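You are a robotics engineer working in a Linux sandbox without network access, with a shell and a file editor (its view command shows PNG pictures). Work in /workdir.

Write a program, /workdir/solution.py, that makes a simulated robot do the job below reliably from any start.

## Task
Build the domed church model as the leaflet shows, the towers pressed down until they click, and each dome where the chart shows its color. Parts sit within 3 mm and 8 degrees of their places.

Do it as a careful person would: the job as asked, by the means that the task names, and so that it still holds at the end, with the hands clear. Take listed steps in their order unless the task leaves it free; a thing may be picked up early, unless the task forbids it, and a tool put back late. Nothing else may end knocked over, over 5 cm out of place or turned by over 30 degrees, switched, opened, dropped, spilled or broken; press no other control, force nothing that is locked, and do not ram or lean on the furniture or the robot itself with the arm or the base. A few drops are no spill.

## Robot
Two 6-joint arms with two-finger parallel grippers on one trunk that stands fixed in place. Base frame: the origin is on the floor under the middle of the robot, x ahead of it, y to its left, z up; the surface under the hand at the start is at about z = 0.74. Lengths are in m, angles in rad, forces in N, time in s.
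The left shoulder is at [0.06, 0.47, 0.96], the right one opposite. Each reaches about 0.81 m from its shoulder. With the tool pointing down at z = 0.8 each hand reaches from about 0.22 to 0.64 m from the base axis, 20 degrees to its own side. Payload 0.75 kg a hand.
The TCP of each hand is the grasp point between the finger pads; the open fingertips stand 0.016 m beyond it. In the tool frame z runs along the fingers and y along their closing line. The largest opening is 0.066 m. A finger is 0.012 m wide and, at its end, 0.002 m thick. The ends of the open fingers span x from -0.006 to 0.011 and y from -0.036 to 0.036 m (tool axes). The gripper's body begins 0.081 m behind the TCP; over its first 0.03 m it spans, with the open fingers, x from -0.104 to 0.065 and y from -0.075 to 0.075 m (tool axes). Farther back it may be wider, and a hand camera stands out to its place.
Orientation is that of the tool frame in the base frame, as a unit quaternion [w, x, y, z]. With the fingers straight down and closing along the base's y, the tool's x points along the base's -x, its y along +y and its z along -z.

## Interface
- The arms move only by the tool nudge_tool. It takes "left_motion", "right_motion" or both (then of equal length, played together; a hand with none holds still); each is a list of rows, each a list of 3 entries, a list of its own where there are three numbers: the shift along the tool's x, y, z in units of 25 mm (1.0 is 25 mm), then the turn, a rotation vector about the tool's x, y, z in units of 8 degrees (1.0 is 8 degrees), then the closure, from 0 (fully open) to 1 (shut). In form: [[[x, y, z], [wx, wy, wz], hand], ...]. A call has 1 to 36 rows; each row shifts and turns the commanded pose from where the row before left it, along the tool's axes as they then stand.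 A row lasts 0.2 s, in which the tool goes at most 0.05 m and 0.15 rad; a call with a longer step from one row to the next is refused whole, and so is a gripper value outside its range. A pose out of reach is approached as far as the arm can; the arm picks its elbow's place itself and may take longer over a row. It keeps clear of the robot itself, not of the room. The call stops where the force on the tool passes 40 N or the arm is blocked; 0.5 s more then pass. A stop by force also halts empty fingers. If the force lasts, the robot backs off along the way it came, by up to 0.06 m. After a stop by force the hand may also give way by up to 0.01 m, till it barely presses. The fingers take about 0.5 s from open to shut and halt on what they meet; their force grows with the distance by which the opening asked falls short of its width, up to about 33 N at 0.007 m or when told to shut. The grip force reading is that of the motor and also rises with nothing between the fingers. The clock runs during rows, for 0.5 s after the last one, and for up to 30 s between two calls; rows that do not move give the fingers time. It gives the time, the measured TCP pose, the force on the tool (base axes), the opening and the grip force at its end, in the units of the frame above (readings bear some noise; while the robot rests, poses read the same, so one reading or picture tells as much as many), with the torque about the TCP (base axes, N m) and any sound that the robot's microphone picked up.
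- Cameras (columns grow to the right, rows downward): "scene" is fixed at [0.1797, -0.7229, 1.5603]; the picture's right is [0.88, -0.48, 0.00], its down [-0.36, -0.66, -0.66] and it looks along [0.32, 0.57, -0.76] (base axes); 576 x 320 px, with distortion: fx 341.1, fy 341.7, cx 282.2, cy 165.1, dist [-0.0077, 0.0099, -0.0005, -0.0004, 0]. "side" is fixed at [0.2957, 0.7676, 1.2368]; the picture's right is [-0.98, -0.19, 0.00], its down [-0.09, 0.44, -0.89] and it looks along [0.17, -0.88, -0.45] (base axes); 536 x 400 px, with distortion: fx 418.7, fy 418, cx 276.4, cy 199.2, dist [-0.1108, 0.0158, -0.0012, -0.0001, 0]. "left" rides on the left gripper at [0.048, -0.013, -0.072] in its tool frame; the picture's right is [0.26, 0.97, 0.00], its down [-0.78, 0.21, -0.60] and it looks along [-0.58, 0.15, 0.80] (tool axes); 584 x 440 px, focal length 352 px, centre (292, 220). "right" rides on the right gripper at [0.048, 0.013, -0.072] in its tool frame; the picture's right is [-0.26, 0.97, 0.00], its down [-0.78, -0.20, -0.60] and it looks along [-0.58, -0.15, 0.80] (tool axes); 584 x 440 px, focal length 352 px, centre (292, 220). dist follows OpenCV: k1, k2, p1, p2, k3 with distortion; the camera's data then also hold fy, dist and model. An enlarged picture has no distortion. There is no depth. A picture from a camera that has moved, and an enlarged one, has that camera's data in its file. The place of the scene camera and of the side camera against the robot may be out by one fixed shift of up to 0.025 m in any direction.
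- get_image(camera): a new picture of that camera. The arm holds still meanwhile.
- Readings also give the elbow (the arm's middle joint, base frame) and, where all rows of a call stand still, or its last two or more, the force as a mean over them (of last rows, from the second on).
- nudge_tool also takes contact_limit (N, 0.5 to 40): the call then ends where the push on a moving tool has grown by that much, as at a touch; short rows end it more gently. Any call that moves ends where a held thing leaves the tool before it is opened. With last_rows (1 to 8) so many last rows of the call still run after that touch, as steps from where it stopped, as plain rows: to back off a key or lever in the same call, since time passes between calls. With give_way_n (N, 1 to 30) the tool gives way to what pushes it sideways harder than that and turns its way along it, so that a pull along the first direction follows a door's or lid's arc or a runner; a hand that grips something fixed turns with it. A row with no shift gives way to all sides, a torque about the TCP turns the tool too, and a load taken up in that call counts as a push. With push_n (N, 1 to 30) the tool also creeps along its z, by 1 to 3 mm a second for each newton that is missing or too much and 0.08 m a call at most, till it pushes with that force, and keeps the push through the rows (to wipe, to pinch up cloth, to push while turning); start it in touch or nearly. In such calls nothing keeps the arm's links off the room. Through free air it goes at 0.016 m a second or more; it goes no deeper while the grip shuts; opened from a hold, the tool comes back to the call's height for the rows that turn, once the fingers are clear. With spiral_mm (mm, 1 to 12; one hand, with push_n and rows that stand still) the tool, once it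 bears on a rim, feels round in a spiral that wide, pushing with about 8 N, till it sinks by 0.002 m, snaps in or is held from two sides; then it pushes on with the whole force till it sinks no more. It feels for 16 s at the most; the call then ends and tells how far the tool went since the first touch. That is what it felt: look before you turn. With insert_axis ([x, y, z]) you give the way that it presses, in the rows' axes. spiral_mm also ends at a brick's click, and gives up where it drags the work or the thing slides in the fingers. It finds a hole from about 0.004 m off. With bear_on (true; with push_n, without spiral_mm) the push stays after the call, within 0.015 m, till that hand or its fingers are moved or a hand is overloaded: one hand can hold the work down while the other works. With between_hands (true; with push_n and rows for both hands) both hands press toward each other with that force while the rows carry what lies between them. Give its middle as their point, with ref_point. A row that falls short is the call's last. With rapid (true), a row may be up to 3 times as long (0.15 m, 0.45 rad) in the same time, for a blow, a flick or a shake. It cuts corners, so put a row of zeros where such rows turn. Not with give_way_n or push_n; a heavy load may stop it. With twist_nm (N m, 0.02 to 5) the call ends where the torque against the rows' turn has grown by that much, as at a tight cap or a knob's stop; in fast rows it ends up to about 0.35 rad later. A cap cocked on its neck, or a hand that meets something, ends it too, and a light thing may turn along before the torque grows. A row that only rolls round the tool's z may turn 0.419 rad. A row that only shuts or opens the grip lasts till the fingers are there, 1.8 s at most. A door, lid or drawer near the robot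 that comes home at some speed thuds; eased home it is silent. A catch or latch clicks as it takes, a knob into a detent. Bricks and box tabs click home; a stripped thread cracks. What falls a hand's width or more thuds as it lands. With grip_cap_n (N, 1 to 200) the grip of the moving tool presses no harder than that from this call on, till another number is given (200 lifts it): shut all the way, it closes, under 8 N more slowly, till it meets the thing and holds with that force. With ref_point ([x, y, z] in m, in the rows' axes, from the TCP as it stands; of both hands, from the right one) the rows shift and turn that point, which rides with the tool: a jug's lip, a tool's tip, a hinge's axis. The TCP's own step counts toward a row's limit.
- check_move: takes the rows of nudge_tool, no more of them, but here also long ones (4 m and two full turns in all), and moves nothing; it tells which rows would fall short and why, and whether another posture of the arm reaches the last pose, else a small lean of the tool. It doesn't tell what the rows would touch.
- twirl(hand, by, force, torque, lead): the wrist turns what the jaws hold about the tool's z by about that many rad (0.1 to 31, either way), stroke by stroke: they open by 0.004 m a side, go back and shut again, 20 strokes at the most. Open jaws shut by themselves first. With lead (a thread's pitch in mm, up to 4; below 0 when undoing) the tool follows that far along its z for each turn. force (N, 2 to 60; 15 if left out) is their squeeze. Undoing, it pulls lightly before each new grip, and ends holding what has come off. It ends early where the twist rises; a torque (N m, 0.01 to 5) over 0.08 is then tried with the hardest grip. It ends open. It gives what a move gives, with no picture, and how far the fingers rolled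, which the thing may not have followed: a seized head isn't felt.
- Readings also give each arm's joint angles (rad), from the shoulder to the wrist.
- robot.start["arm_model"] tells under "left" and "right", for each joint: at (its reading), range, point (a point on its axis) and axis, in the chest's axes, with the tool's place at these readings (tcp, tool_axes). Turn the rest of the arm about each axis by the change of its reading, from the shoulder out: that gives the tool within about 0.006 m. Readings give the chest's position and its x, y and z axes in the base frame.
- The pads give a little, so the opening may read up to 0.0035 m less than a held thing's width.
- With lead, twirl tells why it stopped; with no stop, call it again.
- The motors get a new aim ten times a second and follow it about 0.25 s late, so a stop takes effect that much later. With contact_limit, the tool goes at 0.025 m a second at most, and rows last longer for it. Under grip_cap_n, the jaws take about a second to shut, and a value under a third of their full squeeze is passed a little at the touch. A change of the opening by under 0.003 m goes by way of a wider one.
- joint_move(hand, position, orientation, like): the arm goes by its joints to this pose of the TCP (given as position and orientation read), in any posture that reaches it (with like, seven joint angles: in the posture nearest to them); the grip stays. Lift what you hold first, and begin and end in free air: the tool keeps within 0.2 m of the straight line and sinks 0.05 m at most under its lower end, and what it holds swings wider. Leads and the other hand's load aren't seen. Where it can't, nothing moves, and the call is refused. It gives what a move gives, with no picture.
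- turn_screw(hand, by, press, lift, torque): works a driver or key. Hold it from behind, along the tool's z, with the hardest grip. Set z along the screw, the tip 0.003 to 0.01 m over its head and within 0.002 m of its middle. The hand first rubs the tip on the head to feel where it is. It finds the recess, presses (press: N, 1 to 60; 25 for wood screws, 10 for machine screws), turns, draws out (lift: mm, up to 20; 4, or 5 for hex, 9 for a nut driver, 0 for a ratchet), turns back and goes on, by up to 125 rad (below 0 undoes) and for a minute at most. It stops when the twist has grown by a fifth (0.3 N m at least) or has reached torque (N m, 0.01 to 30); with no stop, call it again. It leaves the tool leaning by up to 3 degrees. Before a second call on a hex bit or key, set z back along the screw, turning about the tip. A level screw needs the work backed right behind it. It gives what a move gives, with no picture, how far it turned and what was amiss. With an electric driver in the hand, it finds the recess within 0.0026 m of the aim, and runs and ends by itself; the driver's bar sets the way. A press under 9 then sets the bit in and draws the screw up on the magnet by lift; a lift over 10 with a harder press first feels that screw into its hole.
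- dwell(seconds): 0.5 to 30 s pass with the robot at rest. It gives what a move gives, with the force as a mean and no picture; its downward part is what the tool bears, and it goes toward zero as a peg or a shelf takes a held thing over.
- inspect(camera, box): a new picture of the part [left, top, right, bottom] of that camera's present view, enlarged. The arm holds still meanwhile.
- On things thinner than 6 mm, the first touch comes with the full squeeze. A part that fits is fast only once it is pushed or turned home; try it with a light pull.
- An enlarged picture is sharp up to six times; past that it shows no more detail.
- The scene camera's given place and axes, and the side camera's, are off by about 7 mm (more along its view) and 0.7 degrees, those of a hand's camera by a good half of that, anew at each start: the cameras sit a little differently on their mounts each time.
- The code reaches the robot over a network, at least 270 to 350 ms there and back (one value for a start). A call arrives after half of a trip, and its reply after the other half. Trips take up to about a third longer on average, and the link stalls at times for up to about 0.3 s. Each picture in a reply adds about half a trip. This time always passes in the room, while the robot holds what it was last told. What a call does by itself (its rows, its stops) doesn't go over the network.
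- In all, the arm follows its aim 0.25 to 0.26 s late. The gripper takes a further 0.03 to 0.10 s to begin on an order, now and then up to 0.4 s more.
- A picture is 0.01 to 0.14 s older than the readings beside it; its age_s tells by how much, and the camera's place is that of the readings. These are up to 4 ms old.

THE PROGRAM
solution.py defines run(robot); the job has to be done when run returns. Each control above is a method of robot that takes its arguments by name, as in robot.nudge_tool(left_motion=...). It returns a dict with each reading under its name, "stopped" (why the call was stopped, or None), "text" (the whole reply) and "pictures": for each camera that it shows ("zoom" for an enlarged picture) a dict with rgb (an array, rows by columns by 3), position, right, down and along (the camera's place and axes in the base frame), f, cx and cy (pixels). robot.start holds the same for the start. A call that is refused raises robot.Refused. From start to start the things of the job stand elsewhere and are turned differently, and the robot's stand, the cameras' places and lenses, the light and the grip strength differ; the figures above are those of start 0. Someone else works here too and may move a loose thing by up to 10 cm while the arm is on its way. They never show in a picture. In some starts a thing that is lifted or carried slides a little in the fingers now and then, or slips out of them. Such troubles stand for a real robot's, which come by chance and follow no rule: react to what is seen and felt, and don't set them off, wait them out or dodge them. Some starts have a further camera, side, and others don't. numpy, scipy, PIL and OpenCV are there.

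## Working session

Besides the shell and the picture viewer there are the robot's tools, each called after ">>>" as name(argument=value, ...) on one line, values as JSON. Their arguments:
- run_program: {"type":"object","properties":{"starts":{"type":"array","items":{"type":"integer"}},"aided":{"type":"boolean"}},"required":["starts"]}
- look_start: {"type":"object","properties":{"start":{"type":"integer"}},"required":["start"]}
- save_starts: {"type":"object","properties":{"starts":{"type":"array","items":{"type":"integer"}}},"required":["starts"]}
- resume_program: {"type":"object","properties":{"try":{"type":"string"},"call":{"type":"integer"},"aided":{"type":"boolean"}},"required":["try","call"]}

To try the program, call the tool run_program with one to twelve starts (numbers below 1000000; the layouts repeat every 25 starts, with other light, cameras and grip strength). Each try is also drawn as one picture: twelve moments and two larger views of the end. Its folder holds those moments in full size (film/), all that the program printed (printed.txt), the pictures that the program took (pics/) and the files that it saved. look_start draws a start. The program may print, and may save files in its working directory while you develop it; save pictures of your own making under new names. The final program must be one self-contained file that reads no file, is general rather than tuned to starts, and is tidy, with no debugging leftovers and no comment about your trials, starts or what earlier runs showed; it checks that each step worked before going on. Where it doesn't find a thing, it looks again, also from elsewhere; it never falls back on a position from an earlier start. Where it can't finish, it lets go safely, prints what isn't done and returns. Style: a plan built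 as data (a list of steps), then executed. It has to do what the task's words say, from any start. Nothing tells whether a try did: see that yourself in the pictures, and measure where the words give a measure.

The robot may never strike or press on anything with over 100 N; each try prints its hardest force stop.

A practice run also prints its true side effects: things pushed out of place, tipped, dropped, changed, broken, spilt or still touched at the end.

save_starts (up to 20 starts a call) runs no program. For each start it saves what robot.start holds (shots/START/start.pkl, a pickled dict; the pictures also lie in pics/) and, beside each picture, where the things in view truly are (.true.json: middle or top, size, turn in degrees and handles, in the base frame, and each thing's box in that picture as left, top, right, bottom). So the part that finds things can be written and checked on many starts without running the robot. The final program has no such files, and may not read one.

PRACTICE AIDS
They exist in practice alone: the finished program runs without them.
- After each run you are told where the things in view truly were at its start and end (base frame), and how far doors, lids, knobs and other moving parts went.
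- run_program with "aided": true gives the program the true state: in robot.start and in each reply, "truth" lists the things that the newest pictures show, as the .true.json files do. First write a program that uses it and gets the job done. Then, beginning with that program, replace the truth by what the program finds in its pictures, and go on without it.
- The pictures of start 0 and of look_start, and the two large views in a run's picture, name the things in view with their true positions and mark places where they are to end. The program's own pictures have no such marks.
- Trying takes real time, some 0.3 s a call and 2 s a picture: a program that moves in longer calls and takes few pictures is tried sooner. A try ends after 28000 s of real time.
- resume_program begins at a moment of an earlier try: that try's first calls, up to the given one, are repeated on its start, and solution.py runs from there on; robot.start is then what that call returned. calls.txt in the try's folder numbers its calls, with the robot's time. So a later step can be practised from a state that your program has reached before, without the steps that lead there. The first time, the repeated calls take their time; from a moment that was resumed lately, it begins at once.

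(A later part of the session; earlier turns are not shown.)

```bash
cd /workdir && ls runs runs/025_start5 runs/026* start0/pics; cat runs/025_start5/trace.txt | head -230
```

```text
runs:
003_start0
004_start0
005_start0
007_start0
008_start0
009_start0
009_start5
010_start0
011_start0
012_start0
012_start18
012_start5
013_start0
014_start0
015_start0
016_start0
017_start5
018_start0
018_start1
019_start15
019_start18
019_start2
019_start24
019_start4
019_start5
019_start7
019_start9
020_start1
020_start3
021_start1
021_start3
022_start3
023_start3
023_start4
024_start3
025_start1
025_start15
025_start2
025_start3
025_start5
025_start7
026_start3
026_start5

runs/025_start5:
calls.txt
film.png
log.pkl
printed.txt
solution.py
trace.txt

runs/026_start3:
calls.txt
film
film.png
log.pkl
pics
printed.txt
solution.py

runs/026_start5:
calls.txt
film
film.png
log.pkl
pics
printed.txt
solution.py

start0/pics:
000_left.json
000_left.png
000_right.json
000_right.png
000_scene.json
000_scene.png
000_side.json
000_side.png
  96 STOCK base [530.   5.] -90 20 parts 6 clutter; jaws (0.2 0.3 -1.2|0.0 0.0 -0.0) (1.2 0.2 -1.6|-0.0 -0.0 -0.0)
  96 PICK short tower [355. -66.] left lean 30 cost 1.9
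 119     go (0.5 1.7 -2.0|-0.2 1.2 -0.5) 
 132     go (-1.3 -0.7 -0.9|0.1 0.1 -0.2) 
 132   #16 part (-1.2 0.7 1.6|-0.1 -0.3 0.3) s0.45
 135     slide (-0.2 1.2 -0.3|-0.1 0.1 -0.6) F[ 0 -1  2] 
 138     slide (0.9 0.5 1.8|0.0 0.0 0.4) F[0 2 0] 
 138   #17 part (-0.5 -0.1 -0.0|-0.4 -0.1 -0.3) s0.30
 141     settle [-0.4 0.5 0.2] (0.3 0.6 0.2|0.2 0.0 -0.0) 
 147 MOUNT short tower [608.  57. 774.]
 155     go (-0.3 -1.1 -3.7|-0.2 0.1 -0.1) 
 155   #18 load (1.0 -0.2 -0.7|0.0 -0.9 0.2) s0.32 w27.3
 155   #18 site (-0.6 0.5 0.1|-0.2 0.6 -0.0) s0.70
 159     slide (0.5 -1.9 3.7|-0.4 -0.4 -0.2) F[-5  4 -1] 
 159   #19 load (0.3 -0.1 -0.2|0.1 0.2 0.1) s0.37 w27.3
 159   #19 site (-0.2 0.0 -0.4|-0.3 -0.2 -0.2) s0.54
 174     settle [-2.0 1.2 -1.5] [-1.9 -0.3 -2.2] [2.9 -0.5 4.0] [-1.4 1.3 -3.6] [1.4 -0.2 1.4] [0.0 -0.9 0.1] (-0.5 -0.6 0.1|-0.3 0.1 0.0) foot r0.0 t-0.8 z16.1
 177     sink 10.1 (1.0 0.5 4.5|0.1 -0.1 -0.1) foot r0.5 t0.4 z10.6 F[-6  4  5] 
 178     relax (-0.4 0.2 -2.3|0.2 0.2 0.0) F[-5  4  0] 
 180     slide (-0.1 0.6 0.3|0.4 0.4 0.1) F[ 0  0 -2] 
 180   #20 load (0.0 -0.0 0.0|0.1 0.1 0.1) s0.35 w27.3
 180   #20 site (-0.1 0.2 -0.1|-0.0 0.2 -0.1) s0.55
 196     settle [2.6 0.4 3.0] [-1.2 0.5 -0.4] [-1.8 -0.9 -2.1] [0.2 0.6 -1.9] [-0.6 -0.3 -0.4] [1.5 -1.0 1.3] (0.5 -1.5 1.3|-0.2 -0.1 -0.2) foot r1.5 t-0.8 z17.3
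 199     sink 11.3 (0.0 1.0 4.5|0.1 -0.2 0.0) foot r0.9 t0.2 z10.5 F[-8  6  6] 
 200     relax (-0.0 -0.1 -0.1|0.0 0.0 -0.0) F[-1  0  6] 
 202     slide (0.6 1.1 1.4|0.1 0.1 0.2) F[ 1  0 -2] 
 202   #21 load (0.0 0.0 -0.0|-0.1 0.1 -0.0) s0.35 w27.3
 202   #21 site (-0.1 -0.0 0.3|0.1 0.3 -0.0) s0.64
 218     settle [-1.3 0.2 -4.4] [-0.5 0.7 1.5] [0.0 -0.5 0.4] [0.9 -0.2 0.7] [-0.9 -0.3 0.1] [2.1 0.9 2.7] (2.1 -0.4 2.7|-0.3 -0.1 0.0) foot r2.2 t1.1 z18.7
 221     sink 12.7 (0.6 -0.7 4.7|-0.1 -0.4 -0.2) foot r3.4 t1.0 z10.7 F[-1  0  7] 
 223     relax (-0.3 -0.2 -0.1|0.0 -0.0 0.0) F[-4  2  4] 
 224     slide (-0.6 0.4 -2.9|0.4 0.3 0.1) F[-1 -1 -2] 
 224   #22 load (1.0 0.1 -0.7|-0.3 2.3 -0.1) s0.35 w27.3
 224   #22 site (0.2 -0.1 -0.3|-0.0 -0.1 -0.0) s0.56
 240     settle [-0.2 -1.9 2.1] [-0.5 0.6 1.9] [1.8 -0.5 0.4] [0.1 1.3 -1.1] [-1.4 0.3 -5.1] [-1.4 0.5 -0.3] (-0.7 1.1 -0.3|0.2 0.2 0.2) foot r-0.5 t0.3 z15.7
 243     sink 9.7 (1.1 -0.9 5.0|-0.3 -0.3 0.1) foot r1.2 t0.2 z11.0 F[-1  0  4] 
 244     relax (-0.1 -0.1 -0.3|0.0 0.1 -0.0) F[-2  2  3] 
 246     slide (0.3 0.0 -0.3|0.2 0.3 0.1) F[ 0 -1 -2] 
 246   #23 load (0.0 -0.0 -0.0|-0.0 -0.0 0.1) s0.36 w27.3
 246   #23 site (-0.1 0.0 0.2|-0.1 -0.1 0.1) s0.57
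 257     settle [1.0 -1.3 0.9] [1.1 0.3 1.9] [0.4 -0.3 1.4] [0.3 -0.4 1.4] (-0.1 -0.4 1.4|-0.1 -0.2 -0.0) foot r-0.2 t0.7 z17.4
 260     sink 11.4 (-0.2 -0.6 -0.3|0.1 0.1 -0.1) foot r-0.2 t0.1 z5.7 F[-2  1  1] 
 262     sink 6.7 (0.5 -0.2 2.9|-0.0 -0.1 -0.0) foot r0.4 t0.3 z1.9 F[-3  2  3] 
 264     press 4 foot r-0.3 t-0.3 z0.9 F[-3  1  7] snap
 265     relax (-0.2 0.0 -0.1|0.2 -0.0 -0.0) F[ 1 -1  4] 
 268     open (-0.5 -0.3 0.1|-0.2 0.2 0.0) F[-2  1  0] 
 270   #24 site (0.2 -0.1 -0.3|0.3 -0.2 0.2) s0.52
 270   #24 mounted s0.51 [-0.4  0.2  1.1] [ 0.3 -0.8 -0.1] snap
 270 PICK tall tower [ 504. -200.] right lean 40 cost 2.7
 286     go (1.1 -1.1 -4.6|0.1 0.7 0.5) 
 296     go (0.8 -0.2 1.0|0.4 0.0 0.0) 
 296   #25 part (-1.3 0.5 -0.4|0.2 -0.6 1.1) s0.46
 300     slide (-1.2 0.9 0.1|0.0 -0.2 0.4) F[0 0 1] 
 304     slide (1.4 -0.2 0.2|-0.1 -0.1 -0.2) F[ 0 -1  2] 
 304   #26 part (-1.4 -0.8 -0.0|-0.3 0.6 -0.6) s0.53
 315     settle [-1.2 1.5 0.4] [0.7 0.3 -1.9] [-0.1 -1.2 1.3] [-0.4 -0.5 -0.3] (-0.1 -0.6 -0.3|-0.1 -0.1 -0.1) 
 321 MOUNT tall tower [607. -12. 774.]
 331     go (-0.3 -0.5 -5.6|-0.1 0.1 0.4) 
 331   #27 load (0.6 -0.1 -0.1|0.2 0.2 -0.2) s0.51 w33.4
 331   #27 site (-1.4 -2.1 -0.7|0.4 -0.1 -0.1) s0.64
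 335     slide (2.1 2.2 10.8|0.5 -0.6 -0.1) F[-2 -2 -1] 
 335   #28 load (0.1 0.0 -0.1|-0.0 0.3 0.1) s0.50 w33.4
 335   #28 site (0.1 0.1 0.2|-0.2 -0.1 0.3) s0.71
 340     settle [-1.3 0.2 -4.1] [-0.3 -0.2 -1.4] (0.1 -0.5 -1.4|0.1 0.2 0.1) foot r-0.4 t-0.2 z14.6
 343     sink 8.6 (0.2 0.6 4.2|-0.1 -0.3 -0.0) foot r0.3 t-0.1 z10.2 F[-2 -2  2] 
 344     relax (0.0 0.2 0.0|0.0 0.2 -0.1) F[-4 -3  0] 
 347     slide (-0.6 -0.7 -5.1|-0.5 0.4 -0.3) F[ 0  0 -3] 
 347   #29 load (-0.0 0.0 -0.0|0.0 -0.2 -0.0) s0.49 w33.4
 347   #29 site (0.4 -0.1 -0.6|-0.4 0.1 -0.2) s0.55
 362     settle [0.1 0.4 3.3] [-2.0 0.3 -2.3] [1.7 1.1 3.8] [1.7 -1.7 1.9] [0.1 0.5 -2.2] [-0.7 -0.3 -0.2] (-0.1 -0.5 -0.1|-0.1 0.3 -0.3) foot r-0.6 t-0.2 z15.8
 365     sink 9.8 (-0.0 0.7 4.5|0.2 -0.4 0.1) foot r0.2 t0.3 z10.5 F[-2 -2  2] 
 367     relax (0.1 0.4 -3.2|-0.1 -0.4 0.4) F[3 3 0] 
 369     slide (-0.1 -0.5 1.1|-0.3 0.7 -0.5) F[ 1  1 -1] 
 369   #30 load (-0.7 -0.0 0.6|0.0 -0.9 0.1) s0.49 w33.4
 369   #30 site (0.2 0.2 0.0|-0.1 0.1 -0.0) s0.56
 384     settle [0.9 0.6 1.9] [1.7 0.0 3.9] [-2.6 -1.0 -3.3] [2.1 0.5 2.0] [0.6 -0.6 1.2] [-1.7 -1.3 -3.5] (-0.3 -1.8 -3.4|-0.3 0.2 -0.0) foot r-1.6 t-1.2 z12.5
 386     sink 6.5 (-0.3 1.8 5.5|0.0 -0.1 0.0) foot r-0.6 t0.3 z11.5 F[-3 -2  2] 
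 388     relax (0.2 0.3 0.2|-0.4 0.3 -0.3) F[-6 -4 -1] 
 390     slide (-0.3 1.8 -0.6|0.2 -0.1 0.1) F[ 2  3 -2] 
 390   #31 load (-0.0 -0.0 0.1|-0.1 -0.0 -0.0) s0.52 w33.4
 390   #31 site (0.0 0.1 0.1|0.0 -0.1 -0.0) s0.57
 406     settle [0.1 -0.8 2.3] [-1.1 -0.4 -0.1] [-2.5 -0.1 -2.9] [2.4 0.3 3.7] [-1.8 -0.3 -3.4] [2.5 2.0 4.1] (0.1 2.8 4.0|0.3 -0.5 0.1) foot r2.2 t1.2 z20.1
 409     sink 14.1 (-0.6 -1.0 -3.0|-0.1 0.1 0.1) foot r0.9 t0.8 z3.0 F[2 2 0] 
 411     sink 4.0 (-0.0 -0.1 2.5|0.0 0.0 0.0) foot r0.8 t0.7 z1.5 F[-2 -1  1] 
 413     press 4 foot r1.0 t0.3 z0.6 F[2 2 5] snap
 415     relax (0.1 0.1 0.0|-0.0 0.1 -0.0) F[-4 -4  4] 
 416     open (-0.2 -0.7 -4.3|-0.3 0.2 0.0) F[-4 -4  1] 
 419   #32 site (-0.7 -0.7 0.2|0.4 0.0 0.2) s0.60
 419   #32 mounted s0.48 [ 0.1  1.3 -0.1] [-0.1  1.3  0.1] snap
 419 PICK central tower [369. 213.] left lean 30 cost 1.7
 435     go (2.0 -1.1 -6.1|-0.2 0.4 0.2) 
 445     go (-0.2 0.4 -0.8|-0.1 0.5 -0.1) 
 445   #33 part (0.2 0.1 0.3|0.2 -1.1 -0.1) s0.42
 450     slide (-0.4 -1.3 2.7|0.1 -0.2 -0.1) F[ 0 -1  1] 
 454     slide (0.5 0.6 0.3|-0.2 -0.1 0.3) F[ 0 -1  1] 
 454   #34 part (-1.0 -0.1 0.2|-0.1 0.7 0.1) s0.39
 460     settle [0.3 -0.9 -0.9] [0.2 0.2 0.9] (0.3 -0.0 0.9|-0.2 -0.3 0.0) 
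 466 MOUNT central tower [536. -15. 774.]
 479     go (0.5 -1.6 0.4|0.3 0.3 -0.2) 
 479   #35 load (-0.1 -0.5 -0.0|0.3 0.7 -0.2) s0.40 w40.0
 479   #35 site (1.4 1.8 0.5|-0.1 0.2 -0.0) s0.62
 486     slide (-1.0 3.4 -5.3|0.1 0.1 0.4) F[ 1 -1 -2] 
 486   #36 load (0.0 -0.1 -0.0|0.0 0.1 -0.1) s0.40 w40.0
 486   #36 site (-0.3 0.6 -0.2|0.1 0.0 -0.0) s0.60
 502     settle [1.8 -2.0 4.3] [-0.0 2.0 -2.7] [-1.7 0.6 -3.6] [-3.1 -0.8 -3.9] [0.8 -1.6 2.8] [3.3 0.5 4.7] (2.1 -1.3 4.6|-0.5 -0.4 -0.0) foot r3.3 t0.5 z20.7
 505     sink 14.7 (0.6 -0.0 4.1|-0.0 -0.3 -0.1) foot r4.0 t1.2 z10.1 F[-2  2  6] 
 506     relax (-0.4 0.4 -0.5|0.1 0.1 0.0) F[-2  1  0] 
 508     slide (-0.7 0.6 -1.9|0.4 0.6 0.2) F[ 0 -1 -2] 
 508   #37 load (2.0 0.1 -1.2|0.0 2.0 0.1) s0.38 w40.0
 508   #37 site (0.1 -0.1 -0.1|-0.1 -0.0 -0.1) s0.60
 524     settle [-0.5 -0.2 -1.3] [1.3 0.5 1.0] [0.3 0.6 0.1] [1.4 -0.5 2.7] [-1.8 0.2 -3.6] [-1.9 -0.4 -1.1] (-1.0 0.8 -1.1|0.2 0.5 0.2) foot r-1.9 t-0.3 z14.9
 526     sink 8.9 (1.3 -0.9 3.4|-0.4 -0.6 -0.1) foot r0.6 t0.0 z9.4 F[-2  2  2] 
 528     relax (-0.1 0.3 -2.1|0.1 0.1 0.0) F[-1  0 -1] 
 530     slide (1.9 -2.4 4.4|-0.5 -0.3 -0.3) F[ 5 -6 -3] 
 530   #38 load (0.0 -0.0 -0.0|0.0 0.1 0.1) s0.40 w40.0
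 530   #38 site (0.1 0.2 -0.2|0.0 -0.1 0.0) s0.59
 546     settle [0.8 -0.4 2.8] [-0.9 0.5 -0.3] [-1.7 0.2 -1.1] [-1.5 0.1 -1.1] [-1.8 0.5 -3.5] [2.6 -1.2 3.8] (0.5 -2.1 3.7|-0.4 -0.4 0.0) foot r2.6 t-1.1 z19.8
 549     sink 13.7 (1.9 0.4 3.9|0.2 -0.4 -0.4) foot r4.0 t1.1 z10.0 F[-1  0  7] 
 550     relax (-0.6 -0.2 -0.5|0.4 0.1 -0.0) F[-2  2  1] 
 553     slide (0.4 0.6 -2.5|0.1 0.6 -0.0) F[ 2 -4 -4] 
 553   #39 load (2.4 0.0 -1.7|0.0 2.5 0.1) s0.40 w40.0
 553   #39 site (-0.4 0.5 -0.7|0.2 0.2 0.0) s0.58
 568     settle [-1.4 -0.1 -2.0] [0.8 -0.7 4.7] [1.7 3.0 1.4] [1.5 -0.2 1.0] [1.2 0.1 0.7] [-2.2 -1.1 -2.4] (-1.9 0.5 -2.4|0.3 0.3 -0.1) foot r-1.2 t-1.4 z13.6
 571     sink 7.6 (1.5 -0.3 1.2|-0.3 -0.1 0.1) foot r0.3 t-0.7 z7.2 F[0 0 0] 
 573     sink 8.2 (0.3 -0.1 2.8|-0.0 -0.1 0.0) foot r0.7 t-0.4 z1.8 F[-2  1  4] 
 575     press 4 foot r0.3 t-0.3 z0.8 F[ 1 -1  5] snap
 577     relax (0.2 -0.2 -0.1|-0.1 0.0 -0.0) F[-3  1  7] 
 579     open (0.0 0.1 0.0|0.0 -0.0 0.0) F[ 0  0 -1] 
 582   #40 site (0.1 -1.2 2.3|-0.2 0.5 0.3) s0.39
 582   #40 mounted s0.41 [ 1.3  0.3 -1. ] [-0.3 -2.   0.1] snap
 582 PICK yellow dome [ 656. -362.] right lean 10 cost 0.8
 598     go (1.9 1.1 -4.7|-0.2 0.9 0.2) 
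 608     go (-1.4 -2.0 -3.5|-0.1 -0.0 0.2) 
 608 TROUBLE the yellow dome is not where it was #41 last scores [0.39, 0.41, 0.0]
 622     go (1.6 0.5 -3.5|0.3 1.0 -0.5) 
 634     go (0.4 -1.3 0.3|-0.5 -0.1 0.1) 
 642     go (-1.0 -1.3 -2.3|0.2 0.6 -0.2) 
 648     go (-0.5 0.5 1.2|-0.5 -0.0 0.1) 
 654     go (2.2 0.9 -1.2|0.5 -0.3 0.2) 
 662     go (-0.4 -0.6 -3.8|0.2 0.6 -0.2) 
 669     go (0.1 1.8 -1.7|0.5 0.5 0.0) 
 674     go (1.3 -0.7 -1.0|0.1 -0.4 0.1) 
 683     go (-0.3 -0.1 -4.0|0.3 1.1 0.2) 
 686     go (2.8 1.0 -3.7|0.0 0.5 0.1) 
 691     go (1.2 0.1 -2.9|0.1 0.6 -0.1) 
 699     go (2.6 -0.2 -1.7|-0.2 -0.5 0.1) 
 705     go (-0.6 0.8 3.3|0.3 -0.1 -0.1) 
 712     go (0.5 1.9 -3.3|0.4 0.3 -0.1) 
 718     go (-0.4 -0.6 2.5|-0.3 -0.1 -0.2) 
 724     go (-2.2 0.5 -2.5|-0.2 0.9 -0.2) 
 730     go (0.8 0.0 -2.7|-0.4 0.6 0.2) 
 737     go (0.7 -0.3 0.3|0.0 -0.1 0.1) 
 737 STOCK base [528.   5.] -90 17 parts 6 clutter; jaws (0.2 0.3 -1.2|0.0 0.0 -0.0) (1.2 0.2 -1.6|-0.0 -0.0 -0.0)
 737 PICK yellow dome [ 683. -283.] right lean 20 cost 1.3
 750     go (-1.6 0.3 -2.8|-0.0 0.7 0.0) 
 750   #58 part (-1.2 -0.1 -0.2|0.1 -0.9 -0.0) s0.36
 754     slide (0.6 -0.5 1.3|-0.1 0.0 -0.0) F[1 0 2] 
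 757     slide (-1.2 0.5 -0.8|0.2 0.0 -0.1) F[-1  0  1] 
 757   #59 part (-0.6 -0.3 0.3|-0.1 -0.0 -0.0) s0.34
 767     settle [2.2 0.3 2.1] [0.1 -1.4 0.3] [-0.4 1.5 0.5] [0.5 -0.0 -0.2] (0.5 0.1 -0.2|-0.2 0.2 -0.0) 
 773 SET DOWN [307. -80.]
 784     go (-1.1 -1.4 -0.0|-0.1 0.3 0.0) 
 784   #60 load (1.2 0.4 -0.5|2.7 -0.8 8.3) s0.35 w27.2
 790     slide (1.0 1.3 -0.1|0.3 -0.0 -0.2) F[-2 -2  1] 
 792     settle [-0.3 -0.7 -0.1] (0.4 -0.6 -0.1|-0.2 -0.2 0.3) 
 794     sink 7.9 (0.5 1.0 3.8|0.4 -0.2 0.0)  F[-2 -3 10] 
 796     relax (-0.2 -0.1 0.1|-0.2 0.1 -0.0) F[0 0 4] 
 798     open (-0.9 0.2 -1.3|-0.1 0.1 -0.2) F[1 0 2] 
 801   #61 part (0.2 -0.3 0.8|0.6 -0.6 0.0) s0.42
 801 PICK yellow dome [308. -80.] left lean 30 cost 1.8
 815     go (3.6 -0.2 -4.5|-0.1 0.6 0.1) 
 827     go (0.8 0.7 -0.5|-0.2 -0.2 0.0) 
 827   #62 part (1.4 0.9 0.3|-1.6 0.2 -0.0) s0.62
 830     slide (-0.8 -0.1 0.2|-0.0 0.1 -0.3) F[ 0 -1  1] 
 833     slide (0.6 1.4 0.4|-0.0 -0.1 0.3) F[-1  0  1] 
 833   #63 part (-0.7 1.6 0.9|-0.2 -0.1 0.0) s0.27
 849     settle [1.3 -1.1 1.3] [0.3 -1.0 0.1] [-0.7 0.7 -0.5] [0.7 1.4 0.8] [-1.4 -1.1 -1.5] [-0.9 0.1 0.1] (-0.3 0.8 0.1|0.3 0.1 -0.0) 
 855 MOUNT yellow dome [607.  57. 820.]
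 868     go (1.9 -0.1 -1.3|-0.2 -0.1 0.3) 
 868   #64 load (1.7 -0.1 -0.1|0.9 0.3 1.9) s0.37 w26.9
 868   #64 site (0.4 0.7 1.7|0.3 0.5 0.0) s0.63
 872     slide (0.7 -1.5 -3.9|-0.0 0.2 -0.1) F[-2  3  0] 
 872   #65 load (-0.3 -0.1 -0.4|0.1 -1.4 0.5) s0.36 w26.9
 872   #65 site (-0.0 0.1 0.1|-0.0 -0.0 0.2) s0.49
 887     settle [0.0 -0.3 5.5] [-1.8 -1.1 -4.3] [-0.5 0.4 -0.6] [1.2 -1.0 0.5] [-1.6 0.4 -3.6] [-0.2 0.5 1.5] (0.1 0.5 1.5|0.0 -0.1 -0.0) foot r-0.1 t0.5 z14.5
 890     sink 11.5 (0.6 -0.5 -0.7|0.2 0.2 -0.1) foot r0.6 t0.5 z2.3 F[-4  2  0] 
 892     sink 3.4 (0.4 -0.6 0.7|-0.2 -0.2 0.1) foot r1.4 t0.3 z-0.3 F[0 0 3] 
 893     press 4 foot r0.8 t0.4 z-0.3 F[ 7 -5  7] 
 895     relax (0.9 -0.4 -0.2|-0.0 0.4 -0.1) F[-3  3 10] 
 898     open (-0.6 -0.0 4.0|0.0 0.1 0.0) F[ 4 -3  0] 
 901   #66 site (0.7 -0.3 -0.3|-0.0 0.1 -0.5) s0.53
 901   #66 mounted s0.46 [0.1 0.1 0.5] [-1.2 -2.3 -1.6] 
 901 PICK red dome [349.  74.] right lean 40 cost 2.7
 917     go (1.8 -1.0 -5.5|-0.1 0.8 0.1) 
 929     go (1.5 -0.8 -0.7|0.2 -0.3 -0.1) 
 929   #67 part (-1.6 -3.2 0.3|-0.6 -1.2 -0.0) s0.54
 933     slide (-1.1 -0.0 0.7|-0.1 0.1 0.0) F[0 0 0] 
 937     slide (-0.9 0.3 0.6|0.1 0.1 0.1) F[ 0 -2  1] 
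 937   #68 part (-1.6 0.3 -0.2|0.7 0.3 0.0) s0.30
 940     settle [0.6 0.2 -0.8] (0.1 0.7 -0.8|-0.1 -0.1 0.2) 
 946 MOUNT red dome [608. -12. 842.]
 961     go (2.8 0.2 -1.6|0.1 -0.0 -0.5) 
 961   #69 load (0.6 0.2 0.8|-1.1 0.0 -0.6) s0.35 w34.9
 961   #69 site (0.1 -1.3 -1.4|0.6 -0.3 0.0) s0.62
 966     slide (-1.2 0.2 -2.6|-0.3 0.0 0.1) F[ 2  2 -1] 
 966   #70 load (0.2 0.1 -0.2|-0.3 0.6 -0.1) s0.32 w34.9
 966   #70 site (0.3 0.0 0.6|-0.8 0.5 0.3) s0.40
 969     settle [-0.3 -0.1 -0.1] (-0.2 -0.3 -0.1|0.1 0.0 0.0) foot r-0.3 t-0.1 z12.9
 972     sink 9.9 (0.5 1.3 5.7|0.4 -0.4 -0.0) foot r1.2 t0.7 z8.7 F[-2 -2  4] 
 974     relax (-0.0 0.1 -0.3|0.0 -0.3 -0.1) F[0 0 7] 
 976     slide (-1.3 0.2 -1.5|-0.2 0.7 0.3) F[ 2  2 -2] 
 976   #71 load (0.2 -0.0 -0.1|-0.1 0.8 -0.1) s0.33 w34.9
 976   #71 site (-0.1 -0.3 0.4|-0.2 0.2 -0.0) s0.40
 986     settle [-0.1 -1.3 3.3] [0.1 -0.6 -3.7] [1.9 0.7 5.0] [-0.3 0.2 -1.1] (-0.3 0.1 -1.1|-0.2 0.1 -0.1) foot r-0.1 t0.2 z11.9
 989     sink 8.9 (0.1 0.5 4.4|-0.0 -0.3 -0.0) foot r0.4 t0.4 z7.4 F[-2  0  3] 
 990     relax (-0.8 -0.1 -1.3|-0.2 0.3 -0.1) F[-5 -4  0] 
 992     slide (-0.1 0.5 -1.0|-0.0 0.2 0.2) F[ 0  0 -2] 
 992   #72 load (0.1 -0.0 -0.1|0.1 0.1 -0.0) s0.34 w34.9
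 992   #72 site (-0.2 0.1 -0.1|-0.1 0.1 -0.1) s0.42
 998     settle [1.8 -0.9 6.4] [0.0 -0.4 1.4] (0.0 -0.4 1.3|0.2 -0.4 -0.1) foot r0.2 t-0.4 z14.4
1001     sink 11.4 (-0.6 0.4 -1.1|-0.3 0.4 0.2) foot r-0.3 t0.3 z1.8 F[-2 -2  2] 
1002     sink 2.8 (0.1 0.3 1.2|-0.1 -0.1 -0.0) foot r0.0 t0.4 z0.2 F[-5 -5  6] 
1004     press 4 foot r-0.1 t0.4 z0.3 F[ 2  2 10] 
1006     relax (-0.4 -0.2 0.1|-0.1 0.3 -0.1) F[-4 -3  4] 
1009     open (-0.4 -0.8 0.5|-0.2 0.3 -0.1) F[-1 -2  0] 
1012   #73 site (-0.3 -0.1 0.2|0.6 -0.3 -0.0) s0.61
1012   #73 mounted s0.61 [ 0.5 -0.1  0.8] [ 0.5 -2.2  0.2] 
1012 PICK tent spire [ 630. -293.] right lean 25 cost 3.7
1024     go (-0.3 -0.8 -1.2|0.2 0.1 -0.2) 
1024   #74 part (-2.0 -0.1 -1.3|0.1 -0.2 -0.9) s0.71
```

View /workdir/start0/pics/000_scene.png

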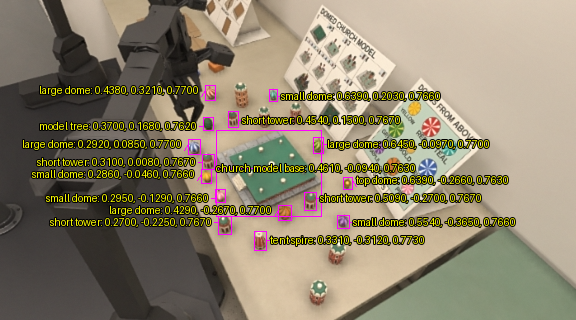

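```bash
cd /workdir && cat dev/lib2.py dev/see.py dev/t_p2.py dev/x9.py dev/t_tr.py
```

```text
import sys,os,pickle,time,glob,json
sys.path.insert(0,'/workdir/dev')
for f in sorted(glob.glob('/workdir/src/*.py')):
    exec(compile(open(f).read(),f,'exec'))
np.set_printoptions(precision=3,suppress=True,linewidth=200)
def load_log(run):
    out=[]
    for e in pickle.load(open(f'/workdir/runs/{run}/log.pkl','rb')):
        if e[0]=='skip': continue
        tag,h,r,P,tw=e; P=dict(P); P['rgb']=cv2.imdecode(P['rgb'],-1); out.append((tag,h,r,P,tw))
    return out
def load_start(n): return pickle.load(open(f'/workdir/shots/{n}/start.pkl','rb'))
def tile(ims,cols,path='/workdir/pics/m.png',scale=1.0):
    ims=[cv2.resize(i,None,fx=scale,fy=scale,interpolation=cv2.INTER_AREA) if scale!=1 else i for i in ims]
    h=max(i.shape[0] for i in ims); w=max(i.shape[1] for i in ims)
    out=np.zeros((h*((len(ims)+cols-1)//cols),w*cols,3),np.uint8)
    for k,i in enumerate(ims): out[k//cols*h:k//cols*h+i.shape[0],k%cols*w:k%cols*w+i.shape[1]]=i
    cv2.imwrite(path,out[:,:,::-1])
def u8(a,gain=(182,165,140)): return np.clip(a*gain,0,255).astype(np.uint8)
def overlay(view,things,crop=True,size=(584,440),margin=10):
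    lens=view.lens
    if crop:
        lo,hi=lens.window(np.vstack([carry(things[0][1],s.corners*MM) for s in things[0][0]]),margin)
        c=(lo+hi)/2; k=min(size[0]/max((hi-lo)[0],1),size[1]/max((hi-lo)[1],1))
    else: c=lens.size/2; k=size[0]/lens.size[0]
    M=np.array([[k,0,size[0]/2-k*c[0]],[0,k,size[1]/2-k*c[1]]])
    im=cv2.warpAffine(view.colour,M,size,flags=cv2.INTER_CUBIC)
    L=Lens(lens.f*k,*(M@np.r_[lens.centre,1]),*size)
    d=draw(L,list(things)+view.foreground,view.frame[2,:3])
    a,b=u8(im),u8(d.colour)
    e=cv2.Canny(b,40,80)>0
    o=a.copy(); o[e]=(0,255,255)
    return a,o,b
class FakeRobot:
    def __init__(s,start): s.start=start
def replay(run):
    n=int(run.split('start')[1]); st=load_start(n); c=Calibration(st); rb=FakeRobot(st); A={h:Arm(rb,h,c) for h in HANDS}; V=[]
    for tag,h,r,P,tw in load_log(run):
        A[h].reply=r; v=A[h].view_of(P); v.tag=tag; V.append(v)
    return st,c,A,V
RUNS=[os.path.basename(p) for p in sorted(glob.glob('/workdir/runs/01[89]_start*'))]
def truth(n):
    d={}
    for f in glob.glob(f'/workdir/shots/{n}/pics/*.true.json'):
        j=json.load(open(f)); j=j if isinstance(j,list) else j['things']
        for t in j: d[(t['name'],tuple(np.round(t['centre'],3)))]=t
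    return list(d.values())
def cmap(a): return cv2.applyColorMap(np.uint8(np.clip(a[::-1,::-1],0,1)*255),cv2.COLORMAP_VIRIDIS)[:,:,::-1]
def load_run(run):
    L,cd=pickle.load(open(f'/workdir/runs/{run}/log.pkl','rb'))[:2]; c=Calibration.__new__(Calibration); c.__dict__=cd; return L,c
def view_from(e):
    rgb=cv2.imdecode(e['jpg'],-1); f,cx,cy=e['lens']
    v=View((rgb/e['white']).astype(np.float32),Lens(f,cx-.5,cy-.5,rgb.shape[1],rgb.shape[0]),e['frame'],[(finger_solids(e['opening']),inverse(e['mount']))])
    v.hand,v.joints,v.bare=e['hand'],e['joints'],bare_table(v); return v
def scene_from(e):
    s=e['scene']; return s and Scene(s[0],tuple(STEPS[i] for i in s[1]),tuple(Part(*p) for p in s[2]),*s[3:])
def things_of(e):
    "things in the camera's axes as measured in this picture"
    sc=scene_from(e); C=inverse(e['frame']); first=[]; load=e['load']
    for c in e['calls']:
        if c[0]=='load': load=(c[1][0],c[2])
        if c[0]=='site': sc=sc._replace(base=c[-1]@inverse(site_in_base(STEPS[c[1]])))
        if c[0]=='part': first.append((KINDS[c[1][0]].solids,C@c[2]))
    if load: first.insert(0,(KINDS[load[0]].solids,inverse(e['mount'])@load[1]))
    return first+[(s,C@f) for s,f in sc.things()]
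exec(open('/workdir/dev/lib2.py').read())
run=sys.argv[1]; L,c=load_run(run); ims=[]; mode=sys.argv[2]
for n in sys.argv[3:]:
    e=L[int(n)]; v=view_from(e); a,o,b=overlay(v,things_of(e),crop='c' in mode,margin=45)
    ims+=[im[::-1,::-1] for k,im in zip('aob',(a,o,b)) if k in mode]
tile(ims,min(len(ims),3 if len(ims)%3==0 or len(ims)>4 else 2),scale=1.0 if len(ims)<=6 else 0.8)
exec(open('dev/lib2.py').read())
SC=pickle.load(open('dev/scenes.pkl','rb'))
def get(run):
    t,d=SC[run]; c=Calibration.__new__(Calibration); c.__dict__=d
    return Scene(t[0],t[1],tuple(Part(*p) for p in t[2]),*t[3:]),c
def lean_of(T): return np.arctan2(T[2,0],-T[2,2])/DEG
if __name__=='__main__':
  for run in RUNS[:10]:
    sc,c=get(run); P=Planner(c); t0=time.time(); txt=[]
    for stage in PLAN:
        todo=list(stage)
        while todo:
            hard=[P.options(sc.with_steps([o for o in todo if o is not s]),s.kind,sc.site(s),True)[1].min() for s in todo]
            put={s:P.options(sc,s.kind,sc.site(s),True) for s in todo}
            st=todo[int(np.argmax(np.minimum(hard,50)-np.minimum([put[s][1].min() for s in todo],20)))]
            same=[s for s in todo if s.kind==st.kind]; parts=[p for p in sc.loose if p.kind==st.kind]
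            take=[P.options(sc.without(p),*p) for p in parts]
            C=np.array([[min(P.join(t,put[s]).cost,t[1].min()+put[s][1].min()+1.2,50) for t in take] for s in same])
            k=linear_sum_assignment(C)[1][same.index(st)]; part=parts[k]; hold=P.join(take[k],put[st]); via=''
            if hold.cost>take[k][1].min()+put[st][1].min()+1.2:
                tot,h1,F=P.by_way_of_table(sc,part,put[st],sc)
                if tot+0.8<hold.cost:
                    via='[%s%.0f %.1f]'%(h1.hand[0],lean_of(h1.take),h1.cost); sc=sc.without(part); part=Part(part.kind,F); hold=P.join(P.options(sc,*part),put[st]); sc=sc.with_part(part)
            txt.append('%s%s%s%.0f(%.1f)'%(st.kind[:2],via,hold.hand[0].upper(),lean_of(hold.put),hold.cost)+('' if hold.cost<3.5 else '!take%.1f put%.1f'%(take[k][1].min(),put[st][1].min())))
            sc=sc.without(part).with_steps([st]); todo.remove(st)
    print(run,'%.0fs'%(time.time()-t0),' '.join(txt))


import pickle
def run(robot):
    c=Calibration(robot.start); a=Arm(robot,'right',c); out={}
    for p,lean in (([0.50,-0.25,0.90],10),([0.60,-0.02,0.90],38)):
        p=np.array(p); T=pose(p,pointing(azimuth('right',p),lean*DEG))
        a.follow([a.joints_for(shifted(T,UP*0.03))]); a.slide(T,0.008)
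        R=rot(-UP*azimuth('right',p))
        def rec(key): out.setdefault((lean,key),[]).append(np.r_[R@(a.tool()[:3,3]-p),joints_for('right',a.aim)-a.joints()])
        def hop(h,up,down,k=1):
            d=a.descent(T,h); d=np.copysign(np.maximum(np.abs(d),k*SLACK),d); a.turn_joints([-d/up]*up+[d/down]*down)
        def plain(h,up,down):
            A=a.aim.copy(); a.play([r for z in np.r_[np.linspace(0,h,up+1)[1:],np.linspace(h,0,down+1)[1:]] for r in a.rows_to(shifted(A,UP*z))],1)
        for key,f in (('hop5/2/5',lambda:hop(.005,2,5)),('plain26/3/16',lambda:plain(.026,3,16)),('hop10/3/12',lambda:hop(.01,3,12,2)),('hop10/3/28',lambda:hop(.01,3,28,2)),('plain4/2/6',lambda:plain(.004,2,6))):
            for i in range(9): f(); rec(key)
        a.sink(-0.012); A=a.aim.copy()
        for i in range(36): a.play(list(a.rows_to(shifted(A,-UP*0.001*(i+1)))),1); rec('stairs')
    pickle.dump(out,open('log.pkl','wb'))
import pickle,sys,numpy as np
np.set_printoptions(precision=0,suppress=True,linewidth=200,formatter={'float':lambda v:'%4.0f'%v})
T=pickle.load(open('runs/%s/log.pkl'%sys.argv[1],'rb'))[2]
want=[int(a) for a in sys.argv[2:]]; prev=None
for h,q,a,lead,F,w,n in T:
    if n in want and prev is not None: print(n,'daim',(a-prev[1])*1e3,'dq',(q-prev[0])*1e3,'trail',(a-q)*1e3,'lead',lead*1e3,np.round(F))
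    prev=q,a
```

```bash
cd /workdir && grep -l "spiral" runs/*/solution.py dev/*.py; grep -n "push_n\|give_way" runs/*/solution.py dev/*.py | cut -c1-220 | head -30; cat runs/026_start3/printed.txt | head; cat dev/x8.py dev/x7.py
```

```text
runs/016_start0/solution.py
runs/017_start5/solution.py
dev/x5.py
dev/xarm.py
runs/011_start0/solution.py:730:        a.play(a.still(8),push_n=n); a.say('push%d'%n,T,True)
runs/016_start0/solution.py:736:    a.play(a.still(3),push_n=n,spiral_mm=w,insert_axis=(a.aim[:3,:3].T@-UP).tolist()); a.say('  spiral',T); print('    ',a.r['text'][-260:].replace('\n',' / '))
runs/017_start5/solution.py:736:    a.play(a.still(3),push_n=n,spiral_mm=w,insert_axis=(a.aim[:3,:3].T@-UP).tolist()); a.say('  spiral',T); print('    ',a.r['text'][-260:].replace('\n',' / '))
dev/x1.py:31:        a.play(a.still(8),push_n=n); a.say('push%d'%n,T,True)
dev/xarm.py:101:    a.play(a.still(3),push_n=n,spiral_mm=w,insert_axis=(a.aim[:3,:3].T@-UP).tolist()); a.say('  spiral',T); print('    ',a.r['text'][-260:].replace('\n',' / '))


import pickle
def run(robot):
    c=Calibration(robot.start); a=Arm(robot,'right',c); out=[]; rng=np.random.default_rng(1)
    for p,lean in(([0.50,-0.25,0.93],0),([0.60,-0.08,0.92],30)):
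        a.follow([a.joints_for(pose(p,pointing(azimuth('right',np.array(p)),lean*DEG)))])
        q0=joints_for('right',a.aim); q=q0.copy(); d=np.ones(6); span=np.array([12,32,24,18,18,14])*1e-3; log=[]
        for i in range(70):
            d=np.where(np.abs(q-q0)>span*rng.uniform(0.5,1.2,6),-np.sign(q-q0),d)
            st=d*rng.uniform(0,1,6)**1.5*span*0.45*(rng.uniform(size=6)>0.15); n=rng.integers(1,5); rows=[]
            for k in range(n): q=q+st/n; rows+=a.rows_to(forward('right',q)[0])
            a.play(rows,1); r1=a.joints()
            if i%7==0: a.play([],6)
            log.append((q.copy(),r1,a.joints(),read_joints(a.reply,'right'),n))
        out.append(log)
    pickle.dump(out,open('log.pkl','wb'))
import pickle,time
np.set_printoptions(precision=1,suppress=True,linewidth=220)
SURVEY=[(0.30,0.52,0,-15),(0.52,0.50,0,-12),(0.55,0.42,-110,0),(0.42,0.40,-60,0),(0.48,0.24,0,-5),(0.40,0.18,70,0),(0.30,0.28,0,-15),(0.30,0.05,0,-10)]
BASEV=[(0,0,0.40),(35,10,0.40),(-35,10,0.40),(0,25,0.42),(-70,0,0.36),(70,0,0.36),(20,-10,0.3),(-20,-10,0.3),(0,10,0.27),(0,35,0.40),(-110,0,0.34),(110,0,0.34)]
def run(robot):
    c=Calibration(robot.start); A={h:Arm(robot,h,c) for h in HANDS}; log=[]
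    b=[t for t in robot.start['truth'] if 'base' in t['name']][0]; B=np.r_[b['centre'][:2],0.774]
    def shot(a,T,tag):
        a.follow([a.joints_for(T)]); r=robot.get_image(camera=a.hand); P=r['pictures'][a.hand]
        log.append((tag,a.hand,{k:v for k,v in a.reply.items() if k not in('text','truth','pictures')},{**P,'rgb':cv2.imencode('.png',P['rgb'])[1]},twist_between(T,a.tool())))
    park={h:pose([0.30,0.52*SIDE[h],1.05],pointing(0,-15*DEG)) for h in HANDS}
    A['right'].follow([A['right'].joints_for(park['right'])])
    for h,a in A.items():
        for x,y,hd,lean in SURVEY:
            T=pose([x,y*SIDE[h],1.05],pointing(hd*DEG*SIDE[h],lean*DEG))
            if reachable(h,T): shot(a,T,'survey')
            else: log.append(('skip',h,x,y))
        for hd,lean,dist in sorted(BASEV):
            R=pointing(azimuth(h,B)+hd*DEG,lean*DEG); M=c.mount[h]
            T=pose(B-R@(M[:3,3]+M[:3,:3]@unit(np.array([0,-0.15,1]))*dist),R); T[2,3]=max(T[2,3],0.9)
            if reachable(h,T) and T[0,3]<0.58 and T[0,3]>0.2 and joints_for(h,T)[2]>0.5: shot(a,T,'base %d %d'%(hd,lean))
        a.follow([a.joints_for(park[h])])
    pickle.dump(log,open('log.pkl','wb'))
```

```bash
cd /workdir && python - <<'E'
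import pickle,numpy as np
np.set_printoptions(precision=1,suppress=True,linewidth=200)
for r in ('026_start3','026_start5'):
    o=pickle.load(open(f'runs/{r}/log.pkl','rb'))
    for k,v in o.items():
        v=np.array(v)*1e3
        if k[1]=='stairs':
            print(r,k); print(' r',v[:,0]); print(' t',v[:,1]); print(' z',v[:,2])
        else: print(r,k,'mean',v[2:,:3].mean(0),'sd',v[2:,:3].std(0).round(2))
E
```

```text
026_start3 (10, 'hop5/2/5') mean [-0.6  1.   0.8] sd [0.5 0.5 1. ]
026_start3 (10, 'plain26/3/16') mean [-0.2  2.   0.9] sd [0.5 0.1 0.6]
026_start3 (10, 'hop10/3/12') mean [-0.3  0.9  0.8] sd [0.5 0.3 0.6]
026_start3 (10, 'hop10/3/28') mean [-0.3  1.   1.4] sd [0.4 0.4 0.6]
026_start3 (10, 'plain4/2/6') mean [-1.2  1.3 -1. ] sd [0.1 0.1 0.2]
026_start3 (10, 'stairs')
 r [-0.1  0.6  0.8  0.6  1.1  2.2  3.3  2.7  1.9  2.1  2.5  3.5  3.7  3.   3.2  3.4  3.2  3.   2.3  2.3  2.5  2.5  2.4  2.9  2.5  2.5  2.5  2.4  2.7  2.7  2.8  2.9  2.5  2.8  2.2  2.4]
 t [1.2 1.2 1.4 1.5 1.5 1.6 1.5 1.6 1.4 1.4 1.7 1.9 2.  1.8 1.9 1.9 1.9 1.9 1.7 1.7 1.7 1.6 1.6 1.8 1.8 1.8 1.7 1.6 1.8 1.9 1.7 1.7 1.8 1.7 1.9 1.6]
 z [14.4 14.9 15.2 15.4 15.7 16.  16.5 15.  13.6 13.6 14.  13.8 13.4 12.3 12.1 11.8 11.4 10.2  9.   8.8  8.1  7.8  7.6  7.4  5.9  4.6  3.6  3.3  1.9  1.1  0.3 -0.5 -2.2 -2.7 -4.  -5.1]
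026_start3 (38, 'hop5/2/5') mean [-2.1 -1.1 -4.1] sd [1.1 0.5 1.8]
026_start3 (38, 'plain26/3/16') mean [-1.9  0.5 -6.6] sd [0.6 0.1 2.3]
026_start3 (38, 'hop10/3/12') mean [-2.2 -0.8 -3.7] sd [0.4 0.9 1.8]
026_start3 (38, 'hop10/3/28') mean [-2.1 -1.4 -3.7] sd [0.5 0.6 0.9]
026_start3 (38, 'plain4/2/6') mean [-2.  -0.2 -6.3] sd [0.4 0.2 0.8]
026_start3 (38, 'stairs')
 r [-0.8 -0.8 -0.5 -0.5 -0.4  0.1  0.3 -0.9 -0.9 -2.4 -2.4 -2.3 -2.1 -1.9 -1.4 -0.7 -0.5 -0.4 -0.8 -0.6 -0.7 -0.3 -0.2  0.1  0.1 -0.9 -0.9 -0.6 -0.5 -0.4 -0.4  0.1  0.4  0.6 -0.3 -0. ]
 t [0.9 0.9 1.1 1.1 1.1 1.  1.  1.  1.1 1.  0.9 1.  1.1 1.  0.8 1.  0.9 0.9 0.8 0.9 0.9 0.9 0.9 0.9 0.9 1.  1.  1.  0.9 1.  1.  1.  1.  1.  1.  1.1]
 z [10.6 11.1  9.5  9.4  9.1  9.1  9.5  4.3  4.5 -1.  -0.5 -0.2  0.3  0.9  2.   2.9  3.2  0.5 -0.6 -1.3 -1.7 -1.6 -1.6 -1.5 -1.5 -5.2 -5.3 -5.1 -5.3 -5.4 -5.5 -5.5 -5.4 -5.6 -9.  -9.3]
026_start5 (10, 'hop5/2/5') mean [-0.9  0.6 -0.1] sd [0.3 0.9 0.8]
026_start5 (10, 'plain26/3/16') mean [-0.5  1.3  0.3] sd [0.6 0.3 0.5]
026_start5 (10, 'hop10/3/12') mean [-0.6  0.4  0.1] sd [0.4 0.2 0.8]
026_start5 (10, 'hop10/3/28') mean [-1.4  0.7 -0.6] sd [0.7 0.5 1. ]
026_start5 (10, 'plain4/2/6') mean [-2.5  1.5 -2.4] sd [0.5 0.1 0.5]
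026_start5 (10, 'stairs')
 r [-2.1 -1.8 -1.5 -0.1 -0.   0.4  1.7  2.1  2.5  1.3  1.3  1.6  1.7  1.9  2.4  2.8  2.   2.   2.3  2.7  2.3  2.9  3.   3.   2.1  2.2  2.3  2.4  2.5  2.3  2.6  2.8  2.4  1.9  1.9  2.1]
 t [0.6 0.6 0.5 0.8 0.8 0.9 0.6 0.6 0.7 0.7 0.8 0.8 0.8 0.8 0.8 0.8 0.9 0.9 1.4 1.8 1.7 1.7 1.7 1.8 1.8 1.7 1.7 1.9 1.7 1.7 1.5 1.7 1.7 1.6 1.8 1.8]
 z [13.4 13.9 14.3 14.8 15.  15.3 15.5 15.5 15.6 13.8 13.7 13.6 13.5 13.4 13.2 13.  11.3 11.  10.2  9.4  8.8  8.   7.2  6.1  4.3  3.7  3.2  2.8  2.   1.6  0.8 -0.3 -1.9 -2.9 -4.9 -5.4]
026_start5 (38, 'hop5/2/5') mean [-0.6 -1.  -2.2] sd [0.8 1.  2.5]
026_start5 (38, 'plain26/3/16') mean [-0.4 -0.  -4.8] sd [0.8 0.2 3. ]
026_start5 (38, 'hop10/3/12') mean [-0.8 -0.8 -2. ] sd [0.6 0.6 2.1]
026_start5 (38, 'hop10/3/28') mean [-0.9 -1.4 -4.5] sd [0.6 0.5 1.6]
026_start5 (38, 'plain4/2/6') mean [-0.9 -0.5 -5.6] sd [0.4 0.1 1.4]
026_start5 (38, 'stairs')
 r [-0.7 -0.5 -0.6  0.1  0.5 -0.3 -0.3 -0.1  0.2  0.   0.6 -0.   0.1  0.1  0.6  0.3  0.2  0.   0.5  0.5  0.8  1.2  0.6  0.6  0.7  0.6  0.7  1.   0.3  0.3  0.7  0.9  0.5 -0.3 -0.5 -0.3]
 t [0.6 0.5 0.7 0.3 0.3 0.4 0.4 0.3 0.4 0.5 0.4 0.3 0.3 0.3 0.3 0.1 0.5 0.5 0.3 0.3 0.3 0.4 0.4 0.4 0.2 0.3 0.2 0.2 0.3 0.3 0.3 0.3 0.1 0.1 0.3 0.3]
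 z [  5.9   6.4   7.    8.1   8.6   3.4   3.9   4.3   4.7   5.2   5.7   2.4   2.7   3.    3.5   1.7   0.7   0.7   0.3   0.4   0.6   0.8  -1.5  -1.5  -2.5  -2.6  -2.6  -2.5  -5.8  -5.9  -5.7  -5.7  -8.4
 -10.7 -12.6 -12.4]
```

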